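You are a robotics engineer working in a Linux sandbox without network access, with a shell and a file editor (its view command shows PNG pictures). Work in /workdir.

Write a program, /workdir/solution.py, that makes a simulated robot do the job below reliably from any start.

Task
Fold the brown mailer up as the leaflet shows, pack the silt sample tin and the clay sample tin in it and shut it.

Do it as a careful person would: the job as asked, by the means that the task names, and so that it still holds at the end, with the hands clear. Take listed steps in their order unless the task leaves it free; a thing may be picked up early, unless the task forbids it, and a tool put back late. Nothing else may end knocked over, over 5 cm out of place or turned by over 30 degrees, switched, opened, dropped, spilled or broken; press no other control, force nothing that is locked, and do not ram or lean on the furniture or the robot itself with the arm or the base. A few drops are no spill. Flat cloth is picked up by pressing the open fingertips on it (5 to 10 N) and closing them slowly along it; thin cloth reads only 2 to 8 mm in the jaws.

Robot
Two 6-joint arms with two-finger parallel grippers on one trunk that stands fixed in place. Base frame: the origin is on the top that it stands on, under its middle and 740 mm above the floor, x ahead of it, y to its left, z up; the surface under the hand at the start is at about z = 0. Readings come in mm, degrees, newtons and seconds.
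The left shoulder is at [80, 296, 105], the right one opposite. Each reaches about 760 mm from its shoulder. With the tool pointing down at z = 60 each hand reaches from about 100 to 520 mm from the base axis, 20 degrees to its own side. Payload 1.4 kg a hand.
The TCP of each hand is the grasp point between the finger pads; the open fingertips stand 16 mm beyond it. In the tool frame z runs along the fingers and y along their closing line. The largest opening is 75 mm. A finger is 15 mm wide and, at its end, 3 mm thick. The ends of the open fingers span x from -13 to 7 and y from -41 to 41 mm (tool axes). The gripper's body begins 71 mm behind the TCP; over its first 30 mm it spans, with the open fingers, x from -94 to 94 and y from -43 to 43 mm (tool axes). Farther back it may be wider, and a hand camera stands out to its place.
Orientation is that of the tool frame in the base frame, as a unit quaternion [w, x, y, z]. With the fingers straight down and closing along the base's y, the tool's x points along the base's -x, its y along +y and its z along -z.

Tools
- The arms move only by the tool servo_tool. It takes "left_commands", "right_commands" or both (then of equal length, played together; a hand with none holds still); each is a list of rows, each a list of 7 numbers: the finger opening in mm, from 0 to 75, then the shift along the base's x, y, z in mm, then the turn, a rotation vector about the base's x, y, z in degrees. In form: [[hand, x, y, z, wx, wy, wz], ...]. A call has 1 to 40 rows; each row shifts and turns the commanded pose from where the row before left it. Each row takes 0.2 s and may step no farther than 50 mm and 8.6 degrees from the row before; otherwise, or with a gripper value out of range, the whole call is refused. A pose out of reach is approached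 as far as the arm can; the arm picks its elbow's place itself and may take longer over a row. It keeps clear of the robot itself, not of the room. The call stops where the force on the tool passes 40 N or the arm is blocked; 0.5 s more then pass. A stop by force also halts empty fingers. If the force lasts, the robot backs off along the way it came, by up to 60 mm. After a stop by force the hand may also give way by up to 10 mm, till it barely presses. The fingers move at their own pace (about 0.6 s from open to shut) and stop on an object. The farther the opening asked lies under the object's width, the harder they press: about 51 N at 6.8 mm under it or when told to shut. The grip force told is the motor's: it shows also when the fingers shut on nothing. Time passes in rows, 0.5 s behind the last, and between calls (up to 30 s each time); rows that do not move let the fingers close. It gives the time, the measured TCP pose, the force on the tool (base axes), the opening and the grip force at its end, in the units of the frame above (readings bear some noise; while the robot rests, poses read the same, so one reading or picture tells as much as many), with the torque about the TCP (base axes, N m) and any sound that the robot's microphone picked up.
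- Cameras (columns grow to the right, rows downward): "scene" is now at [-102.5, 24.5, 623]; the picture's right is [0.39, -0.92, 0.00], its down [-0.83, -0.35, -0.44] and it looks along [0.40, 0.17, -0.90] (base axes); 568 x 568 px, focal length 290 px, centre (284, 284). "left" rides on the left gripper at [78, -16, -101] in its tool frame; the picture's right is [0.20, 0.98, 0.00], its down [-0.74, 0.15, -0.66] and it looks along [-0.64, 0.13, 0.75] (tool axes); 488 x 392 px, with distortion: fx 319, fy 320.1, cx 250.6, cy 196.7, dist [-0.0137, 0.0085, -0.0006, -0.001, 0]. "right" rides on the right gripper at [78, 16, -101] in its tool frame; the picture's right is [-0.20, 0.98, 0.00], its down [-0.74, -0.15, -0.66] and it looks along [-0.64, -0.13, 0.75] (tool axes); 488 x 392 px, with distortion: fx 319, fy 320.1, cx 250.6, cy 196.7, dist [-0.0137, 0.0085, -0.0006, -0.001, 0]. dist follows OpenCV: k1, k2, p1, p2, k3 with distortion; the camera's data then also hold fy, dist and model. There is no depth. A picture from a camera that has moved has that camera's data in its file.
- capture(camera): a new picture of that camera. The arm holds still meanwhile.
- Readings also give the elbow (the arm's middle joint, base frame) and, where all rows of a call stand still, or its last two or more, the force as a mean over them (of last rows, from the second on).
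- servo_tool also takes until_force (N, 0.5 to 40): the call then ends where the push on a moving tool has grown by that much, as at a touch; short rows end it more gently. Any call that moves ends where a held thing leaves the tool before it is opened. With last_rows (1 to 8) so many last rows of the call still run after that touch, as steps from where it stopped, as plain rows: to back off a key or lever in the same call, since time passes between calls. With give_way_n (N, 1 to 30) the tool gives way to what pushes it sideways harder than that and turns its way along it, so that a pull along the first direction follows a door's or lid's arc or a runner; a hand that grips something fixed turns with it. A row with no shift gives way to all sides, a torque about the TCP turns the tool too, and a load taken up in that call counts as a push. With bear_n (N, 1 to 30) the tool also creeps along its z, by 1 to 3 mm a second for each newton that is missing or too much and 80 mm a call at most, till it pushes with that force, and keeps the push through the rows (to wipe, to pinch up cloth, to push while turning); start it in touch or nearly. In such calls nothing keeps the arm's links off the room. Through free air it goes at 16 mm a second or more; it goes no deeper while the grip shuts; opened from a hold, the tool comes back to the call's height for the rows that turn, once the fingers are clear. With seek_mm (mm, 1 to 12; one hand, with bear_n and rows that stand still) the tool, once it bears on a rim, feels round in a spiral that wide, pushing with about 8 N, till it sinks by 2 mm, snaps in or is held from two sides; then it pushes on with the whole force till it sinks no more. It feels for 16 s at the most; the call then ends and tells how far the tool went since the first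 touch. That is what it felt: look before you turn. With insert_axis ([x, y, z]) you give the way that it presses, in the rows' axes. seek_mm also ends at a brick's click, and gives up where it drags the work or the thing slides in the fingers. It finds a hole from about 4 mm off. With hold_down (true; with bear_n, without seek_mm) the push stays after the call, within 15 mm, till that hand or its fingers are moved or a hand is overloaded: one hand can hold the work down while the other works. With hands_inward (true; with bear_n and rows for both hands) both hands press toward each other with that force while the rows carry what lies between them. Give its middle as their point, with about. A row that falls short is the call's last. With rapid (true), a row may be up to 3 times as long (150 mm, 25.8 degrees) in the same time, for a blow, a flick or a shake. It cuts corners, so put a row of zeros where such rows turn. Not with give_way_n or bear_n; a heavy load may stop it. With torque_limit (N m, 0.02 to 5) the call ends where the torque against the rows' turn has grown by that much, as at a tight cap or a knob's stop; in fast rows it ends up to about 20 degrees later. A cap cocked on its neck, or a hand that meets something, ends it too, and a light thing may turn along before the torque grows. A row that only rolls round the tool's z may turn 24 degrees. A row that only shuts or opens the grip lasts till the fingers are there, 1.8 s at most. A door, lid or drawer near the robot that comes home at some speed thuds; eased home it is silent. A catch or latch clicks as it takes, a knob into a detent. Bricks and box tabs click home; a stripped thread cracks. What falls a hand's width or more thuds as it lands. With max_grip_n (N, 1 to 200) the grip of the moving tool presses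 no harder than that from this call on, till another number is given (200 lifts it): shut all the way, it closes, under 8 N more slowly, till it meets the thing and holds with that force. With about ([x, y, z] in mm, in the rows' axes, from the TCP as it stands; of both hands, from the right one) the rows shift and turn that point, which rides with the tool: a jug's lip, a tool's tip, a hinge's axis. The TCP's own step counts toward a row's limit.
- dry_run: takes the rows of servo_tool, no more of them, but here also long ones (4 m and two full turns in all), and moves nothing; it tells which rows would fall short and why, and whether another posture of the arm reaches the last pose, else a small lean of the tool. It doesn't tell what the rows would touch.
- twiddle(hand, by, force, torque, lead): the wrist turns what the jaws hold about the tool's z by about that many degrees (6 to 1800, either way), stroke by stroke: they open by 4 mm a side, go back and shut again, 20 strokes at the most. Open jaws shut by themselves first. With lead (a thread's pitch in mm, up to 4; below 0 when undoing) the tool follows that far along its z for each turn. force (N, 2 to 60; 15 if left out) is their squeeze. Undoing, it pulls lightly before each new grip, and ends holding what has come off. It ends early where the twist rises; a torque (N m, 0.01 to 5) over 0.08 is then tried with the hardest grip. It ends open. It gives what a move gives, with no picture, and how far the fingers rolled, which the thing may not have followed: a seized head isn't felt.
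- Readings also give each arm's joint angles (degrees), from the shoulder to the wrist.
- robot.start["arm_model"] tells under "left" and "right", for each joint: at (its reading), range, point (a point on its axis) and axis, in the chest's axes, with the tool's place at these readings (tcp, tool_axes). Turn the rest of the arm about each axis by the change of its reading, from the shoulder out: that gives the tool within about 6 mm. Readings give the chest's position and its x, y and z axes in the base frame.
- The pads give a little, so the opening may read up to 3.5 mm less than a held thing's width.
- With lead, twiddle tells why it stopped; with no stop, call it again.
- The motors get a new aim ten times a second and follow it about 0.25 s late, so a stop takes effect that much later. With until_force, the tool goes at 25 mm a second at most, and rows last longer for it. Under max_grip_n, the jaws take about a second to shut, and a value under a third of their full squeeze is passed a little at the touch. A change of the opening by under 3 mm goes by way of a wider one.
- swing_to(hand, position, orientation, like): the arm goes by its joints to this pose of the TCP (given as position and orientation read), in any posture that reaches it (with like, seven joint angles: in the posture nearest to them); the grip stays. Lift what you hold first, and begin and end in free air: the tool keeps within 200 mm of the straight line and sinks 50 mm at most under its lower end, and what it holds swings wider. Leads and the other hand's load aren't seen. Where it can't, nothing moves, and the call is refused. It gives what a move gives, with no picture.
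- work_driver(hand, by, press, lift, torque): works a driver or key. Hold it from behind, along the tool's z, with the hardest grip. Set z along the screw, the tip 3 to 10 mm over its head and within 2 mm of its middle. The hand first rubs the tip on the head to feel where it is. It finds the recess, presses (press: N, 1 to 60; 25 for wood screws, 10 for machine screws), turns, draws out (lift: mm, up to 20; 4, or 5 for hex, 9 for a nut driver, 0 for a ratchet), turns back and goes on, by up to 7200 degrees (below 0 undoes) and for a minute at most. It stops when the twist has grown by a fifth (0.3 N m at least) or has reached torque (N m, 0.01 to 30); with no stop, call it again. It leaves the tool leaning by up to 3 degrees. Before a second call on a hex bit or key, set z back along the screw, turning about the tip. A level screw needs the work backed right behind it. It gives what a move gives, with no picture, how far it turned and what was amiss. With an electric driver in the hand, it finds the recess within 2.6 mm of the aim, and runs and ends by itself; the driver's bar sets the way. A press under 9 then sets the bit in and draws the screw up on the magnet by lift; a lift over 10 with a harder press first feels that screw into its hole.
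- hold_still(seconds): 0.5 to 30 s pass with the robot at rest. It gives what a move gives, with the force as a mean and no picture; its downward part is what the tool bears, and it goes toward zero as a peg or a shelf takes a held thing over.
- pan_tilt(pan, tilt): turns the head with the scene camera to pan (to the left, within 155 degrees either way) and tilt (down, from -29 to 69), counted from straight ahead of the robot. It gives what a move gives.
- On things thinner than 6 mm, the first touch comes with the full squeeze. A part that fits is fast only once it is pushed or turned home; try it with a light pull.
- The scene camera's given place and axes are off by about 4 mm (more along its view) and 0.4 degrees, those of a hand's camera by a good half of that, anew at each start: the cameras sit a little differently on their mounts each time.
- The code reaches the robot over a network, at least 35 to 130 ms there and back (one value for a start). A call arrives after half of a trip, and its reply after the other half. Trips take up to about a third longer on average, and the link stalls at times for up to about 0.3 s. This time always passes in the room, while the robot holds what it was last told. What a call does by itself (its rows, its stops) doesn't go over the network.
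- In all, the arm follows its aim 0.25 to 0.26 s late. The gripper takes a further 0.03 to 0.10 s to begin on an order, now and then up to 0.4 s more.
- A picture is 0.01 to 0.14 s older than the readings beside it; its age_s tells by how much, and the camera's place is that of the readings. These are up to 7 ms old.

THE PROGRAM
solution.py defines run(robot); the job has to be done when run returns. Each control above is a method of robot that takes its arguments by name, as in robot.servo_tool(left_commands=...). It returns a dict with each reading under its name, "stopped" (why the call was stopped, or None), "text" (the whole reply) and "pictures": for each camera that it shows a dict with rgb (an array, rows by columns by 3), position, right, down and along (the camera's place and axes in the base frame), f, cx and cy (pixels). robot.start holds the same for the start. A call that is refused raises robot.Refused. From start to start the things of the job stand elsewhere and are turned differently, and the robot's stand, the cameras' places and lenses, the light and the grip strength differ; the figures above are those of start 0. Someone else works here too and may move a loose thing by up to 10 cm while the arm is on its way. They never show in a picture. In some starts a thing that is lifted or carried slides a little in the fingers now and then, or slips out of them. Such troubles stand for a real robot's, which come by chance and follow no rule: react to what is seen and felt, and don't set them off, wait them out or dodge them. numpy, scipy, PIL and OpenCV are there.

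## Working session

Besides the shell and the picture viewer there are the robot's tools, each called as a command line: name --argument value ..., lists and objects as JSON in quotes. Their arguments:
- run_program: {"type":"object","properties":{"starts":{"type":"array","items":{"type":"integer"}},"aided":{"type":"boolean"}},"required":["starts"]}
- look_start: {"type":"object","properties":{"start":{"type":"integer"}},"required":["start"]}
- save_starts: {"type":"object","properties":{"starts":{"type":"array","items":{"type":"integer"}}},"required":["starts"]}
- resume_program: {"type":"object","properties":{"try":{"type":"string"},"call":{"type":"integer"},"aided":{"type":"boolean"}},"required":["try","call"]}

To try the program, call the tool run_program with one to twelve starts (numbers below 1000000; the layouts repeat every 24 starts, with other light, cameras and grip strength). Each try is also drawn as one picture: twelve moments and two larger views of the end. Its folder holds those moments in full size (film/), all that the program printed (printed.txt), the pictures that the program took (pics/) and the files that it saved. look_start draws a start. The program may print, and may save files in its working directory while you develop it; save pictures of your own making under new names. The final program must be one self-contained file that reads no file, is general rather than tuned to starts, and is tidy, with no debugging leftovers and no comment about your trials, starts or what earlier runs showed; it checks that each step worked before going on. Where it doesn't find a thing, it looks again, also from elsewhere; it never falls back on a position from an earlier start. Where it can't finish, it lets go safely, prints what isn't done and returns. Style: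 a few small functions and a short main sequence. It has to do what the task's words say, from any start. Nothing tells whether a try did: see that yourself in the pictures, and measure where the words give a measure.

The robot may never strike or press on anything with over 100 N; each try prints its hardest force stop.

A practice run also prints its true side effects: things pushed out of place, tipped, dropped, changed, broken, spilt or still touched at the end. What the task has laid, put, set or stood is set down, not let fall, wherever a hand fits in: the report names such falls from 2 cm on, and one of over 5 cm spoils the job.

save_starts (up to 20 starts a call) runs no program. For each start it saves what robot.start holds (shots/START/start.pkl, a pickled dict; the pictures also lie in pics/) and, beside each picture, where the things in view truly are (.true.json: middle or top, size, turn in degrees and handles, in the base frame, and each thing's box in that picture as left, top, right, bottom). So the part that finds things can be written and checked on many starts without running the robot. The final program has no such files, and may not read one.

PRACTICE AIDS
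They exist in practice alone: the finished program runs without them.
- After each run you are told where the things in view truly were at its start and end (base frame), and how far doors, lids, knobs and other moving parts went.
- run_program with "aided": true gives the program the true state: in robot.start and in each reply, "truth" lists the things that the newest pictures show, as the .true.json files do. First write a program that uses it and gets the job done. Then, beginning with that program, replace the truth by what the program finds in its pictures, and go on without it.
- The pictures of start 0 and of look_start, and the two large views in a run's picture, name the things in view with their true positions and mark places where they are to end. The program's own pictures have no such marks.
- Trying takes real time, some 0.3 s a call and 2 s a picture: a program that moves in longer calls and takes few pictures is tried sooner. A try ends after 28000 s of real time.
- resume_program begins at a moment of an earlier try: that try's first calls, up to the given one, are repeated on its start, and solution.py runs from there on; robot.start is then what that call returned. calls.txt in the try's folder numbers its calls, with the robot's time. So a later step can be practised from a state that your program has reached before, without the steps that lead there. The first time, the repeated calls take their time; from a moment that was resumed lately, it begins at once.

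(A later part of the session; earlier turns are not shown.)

run_program --starts '[48,49,50,55,58,63,64,65]' --aided true

```text
start 48: the program ran to its end; ended at 503 s after 329 calls; force stops 0; side effects: none; picture: runs/083_start48/film.png
truly, at the start (base frame, mm): brown mailer middle [136.0, 154.0, 2.0], turned -89.0 degrees; silt sample tin middle [117.0, 486.0, 12.0], turned 150.0 degrees; brown mailer inside top [140.0, 154.0, 3.0], turned -89.0 degrees; clay sample tin middle [338.0, -176.0, 12.0], turned 123.0 degrees; brown mailer tuck flap middle [374.0, 158.0, 2.0], turned to -0.0 degrees (shut 90.0, open 0.0); brown mailer left lid wing middle [297.0, 253.0, 2.0], turned to 0.0 degrees (shut 90.0, open 0.0); brown mailer lid middle [298.0, 156.0, 2.0], turned to -0.0 degrees (shut 90.0, open 0.0); mailer leaflet middle [517.0, 105.0, 133.0], turned -81.0 degrees; brown mailer left back ear middle [215.0, 263.0, 2.0], turned to 0.0 degrees (shut 90.0, open 0.0); brown mailer back wall middle [218.0, 155.0, 2.0], turned to -0.0 degrees (shut 90.0, open 0.0); brown mailer right lid wing middle [300.0, 59.0, 2.0], turned to 0.0 degrees (shut 90.0, open 0.0); brown mailer right back ear middle [218.0, 46.0, 2.0], turned to 0.0 degrees (shut 90.0, open 0.0); brown mailer left outer wall middle [134.0, 270.0, 2.0], turned to -0.0 degrees (shut 90.0, open 0.0); brown mailer right outer wall middle [138.0, 38.0, 2.0], turned to -0.0 degrees (shut 90.0, open 0.0); brown mailer right wall top middle [139.0, 7.0, 2.0], turned to 0.0 degrees (shut 90.0, open 0.0); brown mailer left front ear middle [54.0, 261.0, 2.0], turned to -0.0 degrees (shut 90.0, open 0.0)
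truly, at the end (base frame, mm): brown mailer middle [105.0, 3.0, 2.0], turned -98.0 degrees; brown mailer inside top [109.0, 3.0, 3.0], turned -98.0 degrees; clay sample tin middle [218.0, -399.0, 12.0], turned 123.0 degrees; brown mailer right lid wing middle [238.0, -110.0, 58.0], turned to 28.5 degrees (shut 90.0, open 0.0); brown mailer left lid wing middle [267.0, 79.0, 50.0], turned to 0.3 degrees (shut 90.0, open 0.0); brown mailer tuck flap middle [321.0, -26.0, 83.0], turned to 0.1 degrees (shut 90.0, open 0.0); brown mailer left back ear middle [196.0, 101.0, 13.0], turned to 0.1 degrees (shut 90.0, open 0.0); mailer leaflet middle [517.0, 105.0, 133.0], turned -81.0 degrees; brown mailer right back ear middle [167.0, -114.0, 13.0], turned to 0.1 degrees (shut 90.0, open 0.0); brown mailer left inner wall middle [129.0, 179.0, 2.0], turned to -0.0 degrees (shut 90.0, open 0.0); brown mailer lid middle [254.0, -17.0, 49.0], turned to -0.3 degrees (shut 90.0, open 0.0); brown mailer left wall top middle [125.0, 149.0, 2.0], turned to -0.0 degrees (shut 90.0, open 0.0); brown mailer left outer wall middle [120.0, 118.0, 2.0], turned to 0.1 degrees (shut 90.0, open 0.0); brown mailer right inner wall middle [81.0, -172.0, 2.0], turned to 0.0 degrees (shut 90.0, open 0.0); brown mailer right wall top middle [85.0, -142.0, 2.0], turned to -0.0 degrees (shut 90.0, open 0.0); brown mailer right outer wall middle [89.0, -112.0, 2.0], turned to 0.0 degrees (shut 90.0, open 0.0)
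truly, parts that move: brown mailer tuck flap turns from 90 (shut) to 0 (open) degrees: -0 at the start, -0.1 to 0.1 on the way, 0.1 at the end; brown mailer left lid wing turns from 90 (shut) to 0 (open) degrees: 0 at the start, -0.1 to 0.3 on the way, 0.3 at the end; brown mailer lid turns from 90 (shut) to 0 (open) degrees: -0 at the start, -0.4 to 12.9 on the way, -0.3 at the end; brown mailer left back ear turns from 90 (shut) to 0 (open) degrees: 0 at the start, 0 to 0.2 on the way, 0.1 at the end; brown mailer back wall turns from 90 (shut) to 0 (open) degrees: -0 at the start, -0 to 55.3 on the way, 26.6 at the end; brown mailer right lid wing turns from 90 (shut) to 0 (open) degrees: 0 at the start, 0 to 47.6 on the way, 28.5 at the end; brown mailer right back ear turns from 90 (shut) to 0 (open) degrees: 0 at the start, 0 to 0.1 on the way, 0.1 at the end; brown mailer left outer wall turns from 90 (shut) to 0 (open) degrees: -0 at the start, -0 to 0.1 on the way, 0.1 at the end
trouble 5 249 Trouble('the back panel does not stay folded') ['lift_lid:1650', 'check:1601'] back=22 rwi=26 @104,3,-97
trouble 5 274 Trouble('the back panel does not stay folded') ['lift_lid:1650', 'check:1601'] back=24 rwi=27 @104,3,-98
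trouble 5 299 Trouble('the back panel does not stay folded') ['lift_lid:1650', 'check:1601'] back=26 rwi=28 @105,3,-98
trouble 5 324 Trouble('the back panel does not stay folded') ['lift_lid:1650', 'check:1601'] back=27 rwi=28 @105,3,-98
FAILED 5 Trouble(Trouble('the back panel does not stay folded')) ['persist:1882'] back=27 rwi=28 @105,3,-98

start 49: the program ran to its end; ended at 1235 s after 646 calls; force stops 0; side effects: none; picture: runs/083_start49/film.png
truly, at the start (base frame, mm): brown mailer middle [149.0, 128.0, 2.0], turned 117.0 degrees; silt sample tin middle [187.0, -176.0, 12.0], turned -10.0 degrees; brown mailer inside top [146.0, 126.0, 3.0], turned 117.0 degrees; clay sample tin middle [101.0, 555.0, 12.0], turned 125.0 degrees; brown mailer front wall middle [221.0, 165.0, 2.0], turned to 0.0 degrees (shut 90.0, open 0.0); brown mailer right front ear middle [170.0, 261.0, 2.0], turned to -0.0 degrees (shut 90.0, open 0.0); brown mailer left front ear middle [270.0, 68.0, 2.0], turned to -0.0 degrees (shut 90.0, open 0.0); brown mailer right outer wall middle [96.0, 231.0, 2.0], turned to -0.0 degrees (shut 90.0, open 0.0); brown mailer left inner wall middle [231.0, -30.0, 2.0], turned to 0.0 degrees (shut 90.0, open 0.0); brown mailer right wall top middle [82.0, 258.0, 2.0], turned to 0.0 degrees (shut 90.0, open 0.0); brown mailer right inner wall middle [68.0, 285.0, 2.0], turned to 0.0 degrees (shut 90.0, open 0.0); brown mailer left outer wall middle [203.0, 25.0, 2.0], turned to -0.0 degrees (shut 90.0, open 0.0); brown mailer left wall top middle [217.0, -3.0, 2.0], turned to 0.0 degrees (shut 90.0, open 0.0); brown mailer back wall middle [77.0, 90.0, 2.0], turned to -0.0 degrees (shut 90.0, open 0.0); brown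 mailer right back ear middle [28.0, 187.0, 2.0], turned to 0.0 degrees (shut 90.0, open 0.0); brown mailer left back ear middle [128.0, -5.0, 2.0], turned to 0.0 degrees (shut 90.0, open 0.0)
truly, at the end (base frame, mm): clay sample tin middle [215.0, -69.0, 15.0], turned -149.0 degrees; brown mailer right wall top middle [215.0, -125.0, 57.0], turned to 80.3 degrees (shut 90.0, open 0.0); brown mailer right outer wall middle [215.0, -128.0, 29.0], turned to 89.6 degrees (shut 90.0, open 0.0); brown mailer right inner wall middle [216.0, -121.0, 31.0], turned to 98.8 degrees (shut 90.0, open 0.0); brown mailer left wall top middle [225.0, 45.0, 57.0], turned to 81.7 degrees (shut 90.0, open 0.0); brown mailer lid middle [220.0, -40.0, 56.0], turned to 89.1 degrees (shut 90.0, open 0.0); brown mailer left outer wall middle [225.0, 49.0, 29.0], turned to 89.5 degrees (shut 90.0, open 0.0); brown mailer left inner wall middle [225.0, 41.0, 31.0], turned to 97.5 degrees (shut 90.0, open 0.0); brown mailer tuck flap middle [169.0, -37.0, 32.0], turned to 90.5 degrees (shut 90.0, open 0.0); brown mailer front wall middle [166.0, -37.0, 29.0], turned to 89.0 degrees (shut 90.0, open 0.0)
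truly, parts that move: brown mailer front wall turns from 90 (shut) to 0 (open) degrees: 0 at the start, -0.2 to 158.9 on the way, 89 at the end; brown mailer right front ear turns from 90 (shut) to 0 (open) degrees: -0 at the start, -71.9 to 154.9 on the way, 89.5 at the end; brown mailer left front ear turns from 90 (shut) to 0 (open) degrees: -0 at the start, -71.9 to 150.1 on the way, 89.5 at the end; brown mailer right outer wall turns from 90 (shut) to 0 (open) degrees: -0 at the start, -0 to 90.8 on the way, 89.6 at the end; brown mailer left inner wall turns from 90 (shut) to 0 (open) degrees: 0 at the start, 0 to 98.5 on the way, 97.5 at the end; brown mailer right wall top turns from 90 (shut) to 0 (open) degrees: 0 at the start, 0 to 84.6 on the way, 80.3 at the end; brown mailer right inner wall turns from 90 (shut) to 0 (open) degrees: 0 at the start, 0 to 100.1 on the way, 98.8 at the end; brown mailer left outer wall turns from 90 (shut) to 0 (open) degrees: -0 at the start, -0.1 to 90.5 on the way, 89.5 at the end
ALL OK 1234.5 front=89 back=91 lid=89 flap=90 lfea=90 lbea=89 lwi=95 lwa=90 lri=82 lli=98 rfea=90 rbea=90 rwi=96 rwa=90 rri=80 rli=99 @220,-40,-93

start 50: the program ran to its end; ended at 965 s after 550 calls; force stops 1, the hardest at 40 N; side effects: none; picture: runs/083_start50/film.png
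truly, at the start (base frame, mm): brown mailer middle [149.0, -141.0, 2.0], turned -102.0 degrees; silt sample tin middle [100.0, 114.0, 12.0], turned 135.0 degrees; brown mailer inside top [153.0, -142.0, 3.0], turned -102.0 degrees; clay sample tin middle [172.0, -481.0, 12.0], turned -159.0 degrees; mailer leaflet middle [522.0, -202.0, 133.0], turned -81.0 degrees; brown mailer tuck flap middle [381.0, -192.0, 2.0], turned to -0.0 degrees (shut 90.0, open 0.0); brown mailer right lid wing middle [287.0, -270.0, 2.0], turned to 0.0 degrees (shut 90.0, open 0.0); brown mailer lid middle [307.0, -176.0, 2.0], turned to -0.0 degrees (shut 90.0, open 0.0); brown mailer right back ear middle [204.0, -264.0, 2.0], turned to 0.0 degrees (shut 90.0, open 0.0); brown mailer back wall middle [229.0, -158.0, 2.0], turned to -0.0 degrees (shut 90.0, open 0.0); brown mailer left lid wing middle [328.0, -81.0, 2.0], turned to 0.0 degrees (shut 90.0, open 0.0); brown mailer right outer wall middle [124.0, -254.0, 2.0], turned to -0.0 degrees (shut 90.0, open 0.0); brown mailer right wall top middle [117.0, -284.0, 2.0], turned to 0.0 degrees (shut 90.0, open 0.0); brown mailer left back ear middle [251.0, -52.0, 2.0], turned to 0.0 degrees (shut 90.0, open 0.0); brown mailer right inner wall middle [111.0, -314.0, 2.0], turned to 0.0 degrees (shut 90.0, open 0.0); brown mailer left inner wall middle [187.0, 32.0, 2.0], turned to 0.0 degrees (shut 90.0, open 0.0)
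truly, at the end (base frame, mm): brown mailer middle [217.0, -3.0, 2.0], turned -61.0 degrees; silt sample tin middle [213.0, 398.0, 12.0], turned 135.0 degrees; brown mailer inside top [221.0, -1.0, 3.0], turned -61.0 degrees; clay sample tin middle [172.0, -481.0, 12.0], turned -159.0 degrees; brown mailer left lid wing middle [217.0, 108.0, 110.0], turned to 0.2 degrees (shut 90.0, open 0.0); brown mailer right lid wing middle [312.0, -61.0, 110.0], turned to -4.2 degrees (shut 90.0, open 0.0); brown mailer tuck flap middle [264.0, 23.0, 185.0], turned to 0.1 degrees (shut 90.0, open 0.0); brown mailer right wall top middle [258.0, -77.0, 57.0], turned to 79.8 degrees (shut 90.0, open 0.0); brown mailer lid middle [264.0, 23.0, 109.0], turned to 1.0 degrees (shut 90.0, open 0.0); mailer leaflet middle [523.0, -202.0, 133.0], turned -81.0 degrees; brown mailer right outer wall middle [260.0, -80.0, 29.0], turned to 89.6 degrees (shut 90.0, open 0.0); brown mailer right inner wall middle [256.0, -74.0, 31.0], turned to 99.4 degrees (shut 90.0, open 0.0); brown mailer right back ear middle [285.0, -63.0, 28.0], turned to 89.5 degrees (shut 90.0, open 0.0); brown mailer left back ear middle [203.0, 87.0, 28.0], turned to 89.2 degrees (shut 90.0, open 0.0); brown mailer left inner wall middle [132.0, 152.0, 3.0], turned to 0.5 degrees (shut 90.0, open 0.0); brown mailer back wall middle [265.0, 23.0, 29.0], turned to 89.7 degrees (shut 90.0, open 0.0)
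truly, parts that move: brown mailer tuck flap turns from 90 (shut) to 0 (open) degrees: -0 at the start, -0.1 to 0.1 on the way, 0.1 at the end; brown mailer right lid wing turns from 90 (shut) to 0 (open) degrees: 0 at the start, -34 to 59.9 on the way, -4.2 at the end; brown mailer lid turns from 90 (shut) to 0 (open) degrees: -0 at the start, -0.5 to 13.7 on the way, 1 at the end; brown mailer right back ear turns from 90 (shut) to 0 (open) degrees: 0 at the start, -50.6 to 154.1 on the way, 89.5 at the end; brown mailer back wall turns from 90 (shut) to 0 (open) degrees: -0 at the start, -0 to 153.8 on the way, 89.7 at the end; brown mailer left lid wing turns from 90 (shut) to 0 (open) degrees: 0 at the start, 0 to 0.3 on the way, 0.2 at the end; brown mailer right outer wall turns from 90 (shut) to 0 (open) degrees: -0 at the start, -0 to 90.7 on the way, 89.6 at the end; brown mailer right wall top turns from 90 (shut) to 0 (open) degrees: 0 at the start, -0.3 to 83.6 on the way, 79.8 at the end
trouble 5 272 Trouble('the back panel does not stay folded') ['lift_lid:1650', 'check:1601'] back=26 rwi=30 @87,-9,-99
trouble 10 501 Trouble('stopped in row 20 (right hand): the force on the tool passed its limit at 40 N (the readings are from after the ['lock_side:1786', 'stroke:974', 'follow:726'] front=89 back=90 lfea=94 lbea=89 rfea=90 rbea=90 rwi=-4 rwa=90 rri=80 rli=101 @217,-3,-61
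trouble 10 516 Trouble('the mailer is not made out') ['lock_side:1779', 'take_hold:1702', 'approach:968'] front=89 back=90 lfea=94 lbea=89 rfea=90 rbea=90 rwi=-4 rwa=90 rri=80 rli=99 @217,-3,-61
trouble 10 529 Trouble('the mailer is not made out') ['lock_side:1779', 'take_hold:1702', 'approach:968'] front=89 back=90 lfea=94 lbea=89 rfea=90 rbea=90 rwi=-4 rwa=90 rri=80 rli=99 @217,-3,-61
trouble 10 542 Trouble('the mailer is not made out') ['lock_side:1779', 'take_hold:1702', 'approach:968'] front=89 back=90 lfea=94 lbea=89 rfea=90 rbea=90 rwi=-4 rwa=90 rri=80 rli=99 @217,-3,-61
FAILED 10 Trouble(Trouble('the mailer is not made out')) ['persist:1882'] front=89 back=90 lfea=94 lbea=89 rfea=90 rbea=90 rwi=-4 rwa=90 rri=80 rli=99 @217,-3,-61

start 55: the program ran to its end; ended at 810 s after 449 calls; force stops 0; side effects: none; picture: runs/083_start55/film.png
truly, at the start (base frame, mm): brown mailer middle [148.0, 104.0, 2.0], turned -87.0 degrees; silt sample tin middle [97.0, 475.0, 12.0], turned 119.0 degrees; brown mailer inside top [152.0, 104.0, 3.0], turned -87.0 degrees; clay sample tin middle [288.0, -111.0, 12.0], turned -25.0 degrees; brown mailer left lid wing middle [305.0, 209.0, 2.0], turned to 0.0 degrees (shut 90.0, open 0.0); brown mailer tuck flap middle [385.0, 117.0, 2.0], turned to -0.0 degrees (shut 90.0, open 0.0); brown mailer left back ear middle [222.0, 217.0, 2.0], turned to 0.0 degrees (shut 90.0, open 0.0); mailer leaflet middle [511.0, 92.0, 133.0], turned -92.0 degrees; brown mailer lid middle [309.0, 113.0, 2.0], turned to -0.0 degrees (shut 90.0, open 0.0); brown mailer back wall middle [230.0, 108.0, 2.0], turned to -0.0 degrees (shut 90.0, open 0.0); brown mailer left inner wall middle [139.0, 281.0, 2.0], turned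 to 0.0 degrees (shut 90.0, open 0.0); brown mailer left wall top middle [140.0, 251.0, 2.0], turned to 0.0 degrees (shut 90.0, open 0.0); brown mailer left outer wall middle [142.0, 220.0, 2.0], turned to -0.0 degrees (shut 90.0, open 0.0); brown mailer right lid wing middle [315.0, 16.0, 2.0], turned to 0.0 degrees (shut 90.0, open 0.0); brown mailer right inner wall middle [157.0, -73.0, 2.0], turned to 0.0 degrees (shut 90.0, open 0.0); brown mailer right back ear middle [234.0, 0.0, 2.0], turned to 0.0 degrees (shut 90.0, open 0.0)
truly, at the end (base frame, mm): brown mailer middle [169.0, 11.0, 2.0], turned -90.0 degrees; silt sample tin middle [97.0, 475.0, 12.0], turned 119.0 degrees; brown mailer inside top [173.0, 11.0, 3.0], turned -90.0 degrees; clay sample tin middle [222.0, -405.0, 12.0], turned -25.0 degrees; brown mailer left lid wing middle [251.0, 109.0, 106.0], turned to 0.2 degrees (shut 90.0, open 0.0); brown mailer right lid wing middle [244.0, -83.0, 108.0], turned to 25.6 degrees (shut 90.0, open 0.0); brown mailer tuck flap middle [272.0, 12.0, 179.0], turned to 0.1 degrees (shut 90.0, open 0.0); brown mailer left back ear middle [235.0, 120.0, 25.0], turned to -13.3 degrees (shut 90.0, open 0.0); brown mailer lid middle [252.0, 12.0, 105.0], turned to 0.7 degrees (shut 90.0, open 0.0); brown mailer left inner wall middle [168.0, 188.0, 2.0], turned to 0.7 degrees (shut 90.0, open 0.0); brown mailer right inner wall middle [170.0, -166.0, 2.0], turned to -0.0 degrees (shut 90.0, open 0.0); brown mailer right back ear middle [208.0, -73.0, 33.0], turned to 90.5 degrees (shut 90.0, open 0.0); brown mailer left wall top middle [168.0, 158.0, 2.0], turned to -0.7 degrees (shut 90.0, open 0.0); mailer leaflet middle [511.0, 92.0, 133.0], turned -92.0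 degrees; brown mailer right wall top middle [170.0, -136.0, 2.0], turned to -0.0 degrees (shut 90.0, open 0.0); brown mailer left outer wall middle [168.0, 127.0, 2.0], turned to 0.4 degrees (shut 90.0, open 0.0)
truly, parts that move: brown mailer left lid wing turns from 90 (shut) to 0 (open) degrees: 0 at the start, -0.1 to 0.3 on the way, 0.2 at the end; brown mailer tuck flap turns from 90 (shut) to 0 (open) degrees: -0 at the start, -0 to 0.1 on the way, 0.1 at the end; brown mailer left back ear turns from 90 (shut) to 0 (open) degrees: 0 at the start, -28.5 to 0.2 on the way, -13.3 at the end; brown mailer lid turns from 90 (shut) to 0 (open) degrees: -0 at the start, -0 to 12.2 on the way, 0.7 at the end; brown mailer back wall turns from 90 (shut) to 0 (open) degrees: -0 at the start, -0 to 148.4 on the way, 74.3 at the end; brown mailer left inner wall turns from 90 (shut) to 0 (open) degrees: 0 at the start, 0 to 0.9 on the way, 0.7 at the end; brown mailer left wall top turns from 90 (shut) to 0 (open) degrees: 0 at the start, -0.8 to 0 on the way, -0.7 at the end; brown mailer left outer wall turns from 90 (shut) to 0 (open) degrees: -0 at the start, -0.1 to 0.5 on the way, 0.4 at the end
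trouble 8 378 Trouble('stopped in row 11 (right hand): the arm was blocked (upper arm on something outside); the commanded pose is now ['fold_ears:1757', 'play_stroke:1606', 'stroke:974'] front=90 back=74 lfea=-39 lbea=-13 rfea=96 rbea=91 rwi=26 @172,8,-90
trouble 8 399 Trouble('stopped in row 10 (right hand): the arm was blocked (upper arm on something outside); the commanded pose is now ['fold_ears:1757', 'play_stroke:1606', 'stroke:974'] front=90 back=74 lfea=-39 lbea=-13 rfea=96 rbea=90 rwi=26 @171,10,-90
trouble 8 420 Trouble('stopped in row 10 (right hand): the arm was blocked (upper arm on something outside); the commanded pose is now ['fold_ears:1757', 'play_stroke:1606', 'stroke:974'] front=90 back=74 lfea=-39 lbea=-13 rfea=96 rbea=90 rwi=26 @171,11,-90
trouble 8 439 Trouble('stopped in row 26 (right hand): the arm was blocked; the commanded pose is now the measured one') ['fold_ears:1757', 'play_stroke:1606', 'stroke:974'] front=90 back=74 lfea=-39 lbea=-13 rfea=96 rbea=90 rwi=26 @169,11,-90
FAILED 8 Trouble(Trouble('stopped in row 26 (right hand): the arm was blocked; the commanded pose is now the measured one')) ['persist:1882'] front=90 back=74 lfea=-39 lbea=-13 rfea=96 rbea=90 rwi=26 @169,11,-90

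start 58: the program ran to its end; ended at 1130 s after 624 calls; force stops 0; side effects: none; picture: runs/083_start58/film.png
truly, at the start (base frame, mm): brown mailer middle [148.0, -116.0, 2.0], turned -81.0 degrees; silt sample tin middle [187.0, 193.0, 12.0], turned -29.0 degrees; brown mailer inside top [152.0, -115.0, 3.0], turned -81.0 degrees; clay sample tin middle [168.0, -466.0, 12.0], turned -169.0 degrees; mailer leaflet middle [516.0, -262.0, 133.0], turned -100.0 degrees; brown mailer right lid wing middle [324.0, -186.0, 2.0], turned to 0.0 degrees (shut 90.0, open 0.0); brown mailer right back ear middle [244.0, -210.0, 2.0], turned to 0.0 degrees (shut 90.0, open 0.0); brown mailer tuck flap middle [383.0, -79.0, 2.0], turned to -0.0 degrees (shut 90.0, open 0.0); brown mailer right inner wall middle [176.0, -291.0, 2.0], turned to 0.0 degrees (shut 90.0, open 0.0); brown mailer lid middle [308.0, -91.0, 2.0], turned to -0.0 degrees (shut 90.0, open 0.0); brown mailer right wall top middle [171.0, -261.0, 2.0], turned to 0.0 degrees (shut 90.0, open 0.0); brown mailer right outer wall middle [166.0, -230.0, 2.0], turned to -0.0 degrees (shut 90.0, open 0.0); brown mailer back wall middle [229.0, -103.0, 2.0], turned to -0.0 degrees (shut 90.0, open 0.0); brown mailer left lid wing middle [293.0, 5.0, 2.0], turned to 0.0 degrees (shut 90.0, open 0.0); brown mailer right front ear middle [86.0, -236.0, 2.0], turned to -0.0 degrees (shut 90.0, open 0.0); brown mailer left back ear middle [210.0, 4.0, 2.0], turned to 0.0 degrees (shut 90.0, open 0.0)
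truly, at the end (base frame, mm): silt sample tin middle [202.0, -75.0, 15.0], turned -43.0 degrees; brown mailer right wall top middle [200.0, -131.0, 57.0], turned to 82.1 degrees (shut 90.0, open 0.0); mailer leaflet middle [516.0, -262.0, 133.0], turned -100.0 degrees; brown mailer right outer wall middle [200.0, -134.0, 29.0], turned to 89.5 degrees (shut 90.0, open 0.0); brown mailer right inner wall middle [200.0, -127.0, 30.0], turned to 97.1 degrees (shut 90.0, open 0.0); brown mailer lid middle [207.0, -46.0, 55.0], turned to 90.0 degrees (shut 90.0, open 0.0); brown mailer left wall top middle [214.0, 39.0, 57.0], turned to 80.2 degrees (shut 90.0, open 0.0); brown mailer left outer wall middle [214.0, 42.0, 29.0], turned to 89.6 degrees (shut 90.0, open 0.0); brown mailer left inner wall middle [214.0, 35.0, 31.0], turned to 98.9 degrees (shut 90.0, open 0.0); brown mailer front wall middle [153.0, -42.0, 29.0], turned to 89.0 degrees (shut 90.0, open 0.0)
truly, parts that move: brown mailer right lid wing turns from 90 (shut) to 0 (open) degrees: 0 at the start, -33.6 to 161.6 on the way, 93.7 at the end; brown mailer right back ear turns from 90 (shut) to 0 (open) degrees: 0 at the start, -62.3 to 158.6 on the way, 89.5 at the end; brown mailer tuck flap turns from 90 (shut) to 0 (open) degrees: -0 at the start, -0.1 to 111.4 on the way, 89.5 at the end; brown mailer right inner wall turns from 90 (shut) to 0 (open) degrees: 0 at the start, -0.1 to 106.4 on the way, 97.1 at the end; brown mailer lid turns from 90 (shut) to 0 (open) degrees: -0 at the start, -8.1 to 90 on the way, 90 at the end; brown mailer right wall top turns from 90 (shut) to 0 (open) degrees: 0 at the start, 0 to 83.9 on the way, 82.1 at the end; brown mailer right outer wall turns from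 90 (shut) to 0 (open) degrees: -0 at the start, -0.2 to 90.6 on the way, 89.5 at the end; brown mailer back wall turns from 90 (shut) to 0 (open) degrees: -0 at the start, -0 to 157.3 on the way, 91.4 at the end
ALL OK 1130.0 front=89 back=91 lid=90 flap=90 lfea=90 lbea=90 lwi=97 lwa=90 lri=80 lli=99 rfea=90 rbea=90 rwi=94 rwa=90 rri=82 rli=97 @207,-46,-95

start 63: the program ran to its end; ended at 1187 s after 636 calls; force stops 0; side effects: none; picture: runs/083_start63/film.png
truly, at the start (base frame, mm): brown mailer middle [182.0, -96.0, 2.0], turned -54.0 degrees; silt sample tin middle [234.0, 309.0, 12.0], turned 36.0 degrees; brown mailer inside top [185.0, -94.0, 3.0], turned -54.0 degrees; clay sample tin middle [96.0, -450.0, 12.0], turned 126.0 degrees; mailer leaflet middle [508.0, -157.0, 133.0], turned -95.0 degrees; brown mailer right inner wall middle [287.0, -239.0, 2.0], turned to 0.0 degrees (shut 90.0, open 0.0); brown mailer right wall top middle [269.0, -215.0, 2.0], turned to 0.0 degrees (shut 90.0, open 0.0); brown mailer right back ear middle [311.0, -137.0, 2.0], turned to 0.0 degrees (shut 90.0, open 0.0); brown mailer right outer wall middle [251.0, -190.0, 2.0], turned to -0.0 degrees (shut 90.0, open 0.0); brown mailer right lid wing middle [370.0, -79.0, 2.0], turned to 0.0 degrees (shut 90.0, open 0.0); brown mailer right front ear middle [182.0, -231.0, 2.0], turned to -0.0 degrees (shut 90.0, open 0.0); brown mailer tuck flap middle [374.0, 44.0, 2.0], turned to -0.0 degrees (shut 90.0, open 0.0); brown mailer left lid wing middle [256.0, 78.0, 2.0], turned to 0.0 degrees (shut 90.0, open 0.0); brown mailer back wall middle [248.0, -48.0, 2.0], turned to -0.0 degrees (shut 90.0, open 0.0); brown mailer lid middle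 [312.0, -1.0, 2.0], turned to -0.0 degrees (shut 90.0, open 0.0); brown mailer front wall middle [117.0, -144.0, 2.0], turned to 0.0 degrees (shut 90.0, open 0.0)
truly, at the end (base frame, mm): silt sample tin middle [214.0, -78.0, 15.0], turned 43.0 degrees; brown mailer right wall top middle [213.0, -133.0, 57.0], turned to 82.2 degrees (shut 90.0, open 0.0); brown mailer right inner wall middle [213.0, -130.0, 30.0], turned to 97.0 degrees (shut 90.0, open 0.0); mailer leaflet middle [508.0, -157.0, 133.0], turned -95.0 degrees; brown mailer lid middle [218.0, -48.0, 55.0], turned to 90.2 degrees (shut 90.0, open 0.0); brown mailer left wall top middle [223.0, 37.0, 57.0], turned to 80.7 degrees (shut 90.0, open 0.0); brown mailer left outer wall middle [224.0, 40.0, 29.0], turned to 89.6 degrees (shut 90.0, open 0.0); brown mailer left inner wall middle [223.0, 33.0, 31.0], turned to 98.4 degrees (shut 90.0, open 0.0); brown mailer front wall middle [164.0, -45.0, 29.0], turned to 89.0 degrees (shut 90.0, open 0.0)
truly, parts that move: brown mailer right inner wall turns from 90 (shut) to 0 (open) degrees: 0 at the start, 0 to 108.6 on the way, 97 at the end; brown mailer right wall top turns from 90 (shut) to 0 (open) degrees: 0 at the start, -0.1 to 82.3 on the way, 82.2 at the end; brown mailer right back ear turns from 90 (shut) to 0 (open) degrees: 0 at the start, -65.4 to 158.4 on the way, 89.5 at the end; brown mailer right outer wall turns from 90 (shut) to 0 (open) degrees: -0 at the start, -0 to 90.6 on the way, 89.5 at the end; brown mailer right lid wing turns from 90 (shut) to 0 (open) degrees: 0 at the start, -33.6 to 161.2 on the way, 95 at the end; brown mailer right front ear turns from 90 (shut) to 0 (open) degrees: -0 at the start, -74.4 to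 158.4 on the way, 89.5 at the end; brown mailer tuck flap turns from 90 (shut) to 0 (open) degrees: -0 at the start, -0 to 136.3 on the way, 89.4 at the end; brown mailer left lid wing turns from 90 (shut) to 0 (open) degrees: 0 at the start, 0 to 162.6 on the way, 95.2 at the end
trouble 11 506 NoWay('no free way is found for the left arm') ['lock_side:1771', 'take_hold:1702', 'approach:967'] front=91 back=91 lfea=93 lbea=92 rfea=90 rbea=90 rwi=-6 rwa=90 rri=82 rli=97 @228,-7,-62
ALL OK 1187.2 front=89 back=91 lid=90 flap=89 lfea=90 lbea=90 lwi=95 lwa=90 lri=81 lli=98 rfea=90 rbea=90 rwi=95 rwa=90 rri=82 rli=97 @218,-48,-94

start 64: the program ran to its end; ended at 325 s after 305 calls; force stops 0; side effects: none; picture: runs/083_start64/film.png
truly, at the start (base frame, mm): brown mailer middle [120.0, 101.0, 2.0], turned -95.0 degrees; silt sample tin middle [156.0, 460.0, 12.0], turned -62.0 degrees; brown mailer inside top [124.0, 101.0, 3.0], turned -95.0 degrees; clay sample tin middle [58.0, -170.0, 12.0], turned 152.0 degrees; brown mailer left lid wing middle [290.0, 184.0, 2.0], turned to 0.0 degrees (shut 90.0, open 0.0); brown mailer left back ear middle [209.0, 202.0, 2.0], turned to 0.0 degrees (shut 90.0, open 0.0); brown mailer tuck flap middle [357.0, 81.0, 2.0], turned to -0.0 degrees (shut 90.0, open 0.0); mailer leaflet middle [519.0, 67.0, 133.0], turned -86.0 degrees; brown mailer lid middle [281.0, 87.0, 2.0], turned to -0.0 degrees (shut 90.0, open 0.0); brown mailer left inner wall middle [135.0, 277.0, 2.0], turned to 0.0 degrees (shut 90.0, open 0.0); brown mailer left wall top middle [132.0, 247.0, 2.0], turned to 0.0 degrees (shut 90.0, open 0.0); brown mailer left outer wall middle [130.0, 217.0, 2.0], turned to -0.0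 degrees (shut 90.0, open 0.0); brown mailer back wall middle [201.0, 94.0, 2.0], turned to -0.0 degrees (shut 90.0, open 0.0); brown mailer right lid wing middle [274.0, -9.0, 2.0], turned to 0.0 degrees (shut 90.0, open 0.0); brown mailer right back ear middle [191.0, -14.0, 2.0], turned to 0.0 degrees (shut 90.0, open 0.0); brown mailer left front ear middle [49.0, 216.0, 2.0], turned to -0.0 degrees (shut 90.0, open 0.0)
truly, at the end (base frame, mm): brown mailer middle [120.0, 101.0, 2.0], turned -95.0 degrees; brown mailer inside top [124.0, 101.0, 3.0], turned -95.0 degrees; clay sample tin middle [58.0, -170.0, 12.0], turned 152.0 degrees; brown mailer left lid wing middle [290.0, 184.0, 2.0], turned to -0.0 degrees (shut 90.0, open 0.0); brown mailer left back ear middle [209.0, 202.0, 2.0], turned to 0.0 degrees (shut 90.0, open 0.0); brown mailer lid middle [281.0, 87.0, 2.0], turned to -0.0 degrees (shut 90.0, open 0.0); brown mailer left inner wall middle [135.0, 277.0, 2.0], turned to -0.0 degrees (shut 90.0, open 0.0); brown mailer tuck flap middle [357.0, 81.0, 2.0], turned to -0.0 degrees (shut 90.0, open 0.0); brown mailer left wall top middle [132.0, 247.0, 2.0], turned to -0.0 degrees (shut 90.0, open 0.0); brown mailer left outer wall middle [130.0, 217.0, 2.0], turned to 0.0 degrees (shut 90.0, open 0.0); brown mailer back wall middle [201.0, 94.0, 2.0], turned to 0.0 degrees (shut 90.0, open 0.0); mailer leaflet middle [519.0, 67.0, 133.0], turned -86.0 degrees; brown mailer right lid wing middle [274.0, -9.0, 2.0], turned to -0.0 degrees (shut 90.0, open 0.0); brown mailer left front ear middle [49.0, 216.0, 2.0], turned to 0.0 degrees (shut 90.0, open 0.0); brown mailer right back ear middle [191.0, -14.0, 2.0], turned to 0.0 degrees (shut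 90.0, open 0.0); brown mailer right inner wall middle [105.0, -76.0, 2.0], turned to 0.1 degrees (shut 90.0, open 0.0)
truly, parts that move: brown mailer left lid wing turns from 90 (shut) to 0 (open) degrees: 0 at the start, 0 to 0 on the way, -0 at the end; brown mailer left back ear turns from 90 (shut) to 0 (open) degrees: 0 at the start, 0 to 0 on the way, 0 at the end; brown mailer tuck flap turns from 90 (shut) to 0 (open) degrees: -0 at the start, -0 to -0 on the way, -0 at the end; brown mailer lid turns from 90 (shut) to 0 (open) degrees: -0 at the start, -0 to -0 on the way, -0 at the end; brown mailer left inner wall turns from 90 (shut) to 0 (open) degrees: 0 at the start, 0 to 0 on the way, -0 at the end; brown mailer left wall top turns from 90 (shut) to 0 (open) degrees: 0 at the start, 0 to 0 on the way, -0 at the end; brown mailer left outer wall turns from 90 (shut) to 0 (open) degrees: -0 at the start, -0 to -0 on the way, 0 at the end; brown mailer back wall turns from 90 (shut) to 0 (open) degrees: -0 at the start, -0 to -0 on the way, 0 at the end
trouble 2 141 Trouble('a sample tin is not seen') ['clear_table:1236', 'move_aside:1220', 'pick_up:1175']  @120,101,-95
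trouble 2 194 Trouble('a sample tin is not seen') ['clear_table:1232', 'search_tins:1155']  @120,101,-95
trouble 2 247 Trouble('a sample tin is not seen') ['clear_table:1232', 'search_tins:1155']  @120,101,-95
trouble 2 300 Trouble('a sample tin is not seen') ['clear_table:1232', 'search_tins:1155']  @120,101,-95
FAILED 2 Trouble(Trouble('a sample tin is not seen')) ['persist:1882']  @120,101,-95

start 65: the program ran to its end; ended at 1136 s after 604 calls; force stops 0; side effects: none; picture: runs/083_start65/film.png
truly, at the start (base frame, mm): brown mailer middle [127.0, -135.0, 2.0], turned -86.0 degrees; silt sample tin middle [238.0, 113.0, 12.0], turned 122.0 degrees; brown mailer inside top [131.0, -135.0, 3.0], turned -86.0 degrees; clay sample tin middle [303.0, -383.0, 12.0], turned 15.0 degrees; brown mailer right lid wing middle [296.0, -221.0, 2.0], turned to 0.0 degrees (shut 90.0, open 0.0); brown mailer right back ear middle [214.0, -238.0, 2.0], turned to 0.0 degrees (shut 90.0, open 0.0); brown mailer right inner wall middle [139.0, -312.0, 2.0], turned to 0.0 degrees (shut 90.0, open 0.0); brown mailer right wall top middle [137.0, -282.0, 2.0], turned to 0.0 degrees (shut 90.0, open 0.0); mailer leaflet middle [495.0, -193.0, 133.0], turned -103.0 degrees; brown mailer lid middle [288.0, -125.0, 2.0], turned to -0.0 degrees (shut 90.0, open 0.0); brown mailer right outer wall middle [135.0, -251.0, 2.0], turned to -0.0 degrees (shut 90.0, open 0.0); brown mailer tuck flap middle [364.0, -120.0, 2.0], turned to -0.0 degrees (shut 90.0, open 0.0); brown mailer back wall middle [209.0, -130.0, 2.0], turned to -0.0 degrees (shut 90.0, open 0.0); brown mailer right front ear middle [54.0, -249.0, 2.0], turned to -0.0 degrees (shut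 90.0, open 0.0); brown mailer left lid wing middle [283.0, -28.0, 2.0], turned to 0.0 degrees (shut 90.0, open 0.0); brown mailer left back ear middle [200.0, -22.0, 2.0], turned to 0.0 degrees (shut 90.0, open 0.0)
truly, at the end (base frame, mm): silt sample tin middle [199.0, -77.0, 15.0], turned -99.0 degrees; brown mailer right wall top middle [200.0, -134.0, 57.0], turned to 82.1 degrees (shut 90.0, open 0.0); mailer leaflet middle [495.0, -193.0, 133.0], turned -103.0 degrees; brown mailer right inner wall middle [200.0, -130.0, 30.0], turned to 97.1 degrees (shut 90.0, open 0.0); brown mailer lid middle [208.0, -49.0, 56.0], turned to 89.0 degrees (shut 90.0, open 0.0); brown mailer left wall top middle [216.0, 36.0, 57.0], turned to 81.6 degrees (shut 90.0, open 0.0); brown mailer left outer wall middle [216.0, 39.0, 29.0], turned to 89.5 degrees (shut 90.0, open 0.0); brown mailer left inner wall middle [216.0, 32.0, 31.0], turned to 97.5 degrees (shut 90.0, open 0.0); brown mailer front wall middle [154.0, -44.0, 29.0], turned to 89.0 degrees (shut 90.0, open 0.0)
truly, parts that move: brown mailer right lid wing turns from 90 (shut) to 0 (open) degrees: 0 at the start, -33.1 to 167.2 on the way, 94.7 at the end; brown mailer right back ear turns from 90 (shut) to 0 (open) degrees: 0 at the start, -33.7 to 152.2 on the way, 89.4 at the end; brown mailer right inner wall turns from 90 (shut) to 0 (open) degrees: 0 at the start, 0 to 108.8 on the way, 97.1 at the end; brown mailer right wall top turns from 90 (shut) to 0 (open) degrees: 0 at the start, 0 to 84.3 on the way, 82.1 at the end; brown mailer lid turns from 90 (shut) to 0 (open) degrees: -0 at the start, -2.1 to 89 on the way, 89 at the end; brown mailer right outer wall turns from 90 (shut) to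 0 (open) degrees: -0 at the start, -0 to 90.5 on the way, 89.5 at the end; brown mailer tuck flap turns from 90 (shut) to 0 (open) degrees: -0 at the start, -0 to 111.7 on the way, 90.6 at the end; brown mailer back wall turns from 90 (shut) to 0 (open) degrees: -0 at the start, -0 to 149.5 on the way, 91.4 at the end
ALL OK 1135.8 front=89 back=91 lid=89 flap=91 lfea=90 lbea=89 lwi=96 lwa=90 lri=82 lli=98 rfea=90 rbea=89 rwi=95 rwa=90 rri=82 rli=97 @208,-49,-95
```

```bash
cd /workdir/runs; sed -n '/== 5/,$p' 083_start48/trace.txt | cut -c1-190 | head -48; echo; for s in 49 50 55 58 63 65; do sed -n '/== 5/,/== done 5/p' 083_start$s/trace.txt | grep -E "stroke|done" | cut -c1-170; done
```

```text
207 == 5 lifting the lid
210   look 1.00 err [-5.5 -2.2  0.2]   approach<pin_down<prise_wing<lift_lid<pe
215   land l [-0.8 -0.6  0. ]
216   pin l [-47.8 147.5  -1.3] F[  3.5   2.3 -21.1] g0.0
219   look 1.00 err [-5.4 -2.2  0.2]   approach<prise<prise_wing<lift_lid<persi
224   land r [-0.5  0.1  0. ]
226  stroke prise<prise_wing<lift_lid<pers r [106.2 167.7  31.2] F[-8.2  1.1 -2.7] g0.0 rwi=43 @103,3,-97
227  stroke prise_wing<lift_lid<persist r [130.7 168.4  54.2] F[ 2.6 -2.1 -1.5] g0.0 rwi=17 @103,3,-97
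231   look 1.00 err [-5.6 -3.   0.3]   approach<pin_down<lift_lid<persist
236   land l [-0.7  0.3  0.5]
237   pin l [-49.6  11.6   1.2] F[ -0.7   4.4 -22.4] g0.0
240   look 1.00 err [-6.5 -3.   0.3]   approach<lift_lid<persist
245  stroke lift_lid<persist r [143.6 111.1 112.8] F[ 1.1 -1.7 -0.6] g0.0 back=22 rwi=26 @104,3,-97
249   look 0.97 err [-6.2 -2.8  0.1] back 22  check<lift_lid<persist
249 TROUBLE Trouble('the back panel does not stay folded') ['lift_lid:1650', 'check:1601'] back=22 rwi=26 @104,3,-97
253   look 0.96 err [-5.9 -1.9  0.1] back 22  withdraw<persist
254   look 0.96 err [-6.  -1.9  0.1] back 23 {'right wing': 24} lift_lid<persist
257   look 0.97 err [-6.1 -2.9  0.1] back 23  approach<pin_down<lift_lid<persist
262   land l [-0.7 -1.1  0.4]
263   pin l [-48.4  11.7   1.3] F[  0.2   3.5 -21.1] g0.0
266   look 0.97 err [-6.1 -2.5  0.1] back 23  approach<lift_lid<persist
270  stroke lift_lid<persist r [144.8 110.5 110.8] F[ 0.4 -1.7 -2.1] g0.0 back=24 rwi=27 @104,3,-97
274   look 0.96 err [-5.8 -2.5  1. ] back 24  check<lift_lid<persist
274 TROUBLE Trouble('the back panel does not stay folded') ['lift_lid:1650', 'check:1601'] back=24 rwi=27 @104,3,-98
278   look 0.96 err [-5.6 -1.7  0.9] back 24  withdraw<persist
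279   look 0.96 err [-5.7 -1.7  1. ] back 25 {'right wing': 22} lift_lid<persist
282   look 0.97 err [-5.7 -2.5  1. ] back 25  approach<pin_down<lift_lid<persist
287   land l [ 0.1 -0.4  0.1]
288   pin l [-48.3  11.7   0.7] F[ -0.1   5.3 -22.2] g0.0
291   look 0.96 err [-5.7 -2.3  1. ] back 25  approach<lift_lid<persist
295  stroke lift_lid<persist r [144.8 111.2 111. ] F[ 0.3 -0.8  1.5] g0.0 back=26 rwi=28 @105,3,-98
299   look 0.97 err [-6.4 -2.5  0.9] back 26  check<lift_lid<persist
299 TROUBLE Trouble('the back panel does not stay folded') ['lift_lid:1650', 'check:1601'] back=26 rwi=28 @105,3,-98
303   look 0.96 err [-6.2 -1.7  0.8] back 26  withdraw<persist
304   look 0.96 err [-6.2 -1.7  0.8] back 27 {'right wing': 18} lift_lid<persist
307   look 0.96 err [-6.2 -2.4  0.9] back 27  approach<pin_down<lift_lid<persist
312   land l [-0.4  0.6  0.1]
313   pin l [-49.   11.5   1.5] F[ -0.7   2.3 -18.6] g0.0
316   look 0.95 err [-6.3 -2.1  0.9] back 27  approach<lift_lid<persist
320  stroke lift_lid<persist r [144.3 110.1 110.3] F[ 1.  -0.8 -0.9] g0.0 back=27 rwi=28 @105,3,-98
324   look 0.97 err [-6.  -2.3  0.8] back 27  check<lift_lid<persist
324 TROUBLE Trouble('the back panel does not stay folded') ['lift_lid:1650', 'check:1601'] back=27 rwi=28 @105,3,-98
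328   look 0.97 err [-5.9 -1.6  0.7] back 27  withdraw<persist
328 FAILED Trouble(Trouble('the back panel does not stay folded')) ['persist:1882']

296  stroke prise<prise_wing<lift_lid<pers r [106.4 168.9  32.4] F[-9.2  1.2 -3.3] g0.0 rwi=45 @94,2,-93
297  stroke prise_wing<lift_lid<persist r [129.8 169.   54.2] F[ 0.4 -1.7 -0.9] g0.0 rwi=18 @94,2,-93
315  stroke lift_lid<persist r [144.2 110.7 112.2] F[ 1.2 -1.5 -1.3] g0.0 back=48 rwi=22 @94,2,-93
319 == done 5 clock 483 cpu 1 back=48 rwi=22 @94,2,-93
250  stroke prise<prise_wing<lift_lid<pers r [105.6 167.   33.2] F[-9.3  0.2 -3.9] g0.0 rwi=48 @87,-9,-98
251  stroke prise_wing<lift_lid<persist r [127.6 166.7  54.4] F[ 1.6 -0.8  0.6] g0.0 rwi=20 @87,-9,-98
268  stroke lift_lid<persist r [144.  112.3 110.8] F[ 0.3 -0.3 -1.3] g0.0 back=26 rwi=30 @87,-9,-99
295  stroke lift_lid<persist r [142.6 112.6 112.4] F[ 0.5 -1.6 -0.8] g0.0 back=44 rwi=31 @87,-9,-99
299 == done 5 clock 427 cpu 2 back=44 rwi=31 @87,-9,-99
240  stroke prise<prise_wing<lift_lid<pers r [106.5 168.8  35.1] F[-9.4  0.4 -5.2] g0.0 rwi=49 @95,-5,-97
241  stroke prise_wing<lift_lid<persist r [128.2 168.2  56. ] F[ 0.2 -0.9  0.8] g0.0 rwi=20 @95,-5,-97
259  stroke lift_lid<persist r [143.5 112.5 114.6] F[ 1.  -0.6 -0.8] g0.0 back=45 rwi=28 @95,-5,-97
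263 == done 5 clock 395 cpu 1 back=45 rwi=28 @95,-5,-97
268  stroke prise<prise_wing<lift_lid<pers r [106.1 168.5  31.5] F[-8.4  0.4 -5.4] g0.0 rwi=44 @95,-5,-93
269  stroke prise_wing<lift_lid<persist r [130.6 171.4  54.9] F[ 1.3 -1.   0.2] g0.0 rwi=18 @95,-5,-93
287  stroke lift_lid<persist r [145.5 114.7 112.8] F[ 0.8 -1.3 -0.8] g0.0 back=44 rwi=30 @95,-5,-93
291 == done 5 clock 383 cpu 1 back=44 rwi=30 @95,-5,-93
280  stroke prise<prise_wing<lift_lid<pers r [107.7 168.3  31. ] F[-8.4 -0.  -4.1] g0.0 rwi=42 @100,8,-92
281  stroke prise_wing<lift_lid<persist r [131.  168.7  53.6] F[ 1.3 -1.4 -0.9] g0.0 rwi=17 @100,8,-92
299  stroke lift_lid<persist r [144.5 111.2 113. ] F[ 0.9 -1.8 -1. ] g0.0 back=44 rwi=29 @100,9,-92
303 == done 5 clock 437 cpu 1 back=44 rwi=29 @100,9,-92
251  stroke prise<prise_wing<lift_lid<pers r [104.8 166.4  32.8] F[-8.7  1.  -3.8] g0.0 rwi=46 @89,-6,-98
252  stroke prise_wing<lift_lid<persist r [128.3 168.1  55.2] F[ 1.6 -1.5  0.4] g0.0 rwi=19 @89,-6,-98
270  stroke lift_lid<persist r [143.8 112.2 113.9] F[ 1.  -0.3 -2.5] g0.0 back=44 rwi=32 @88,-6,-98
274 == done 5 clock 394 cpu 1 back=44 rwi=32 @88,-6,-98
```

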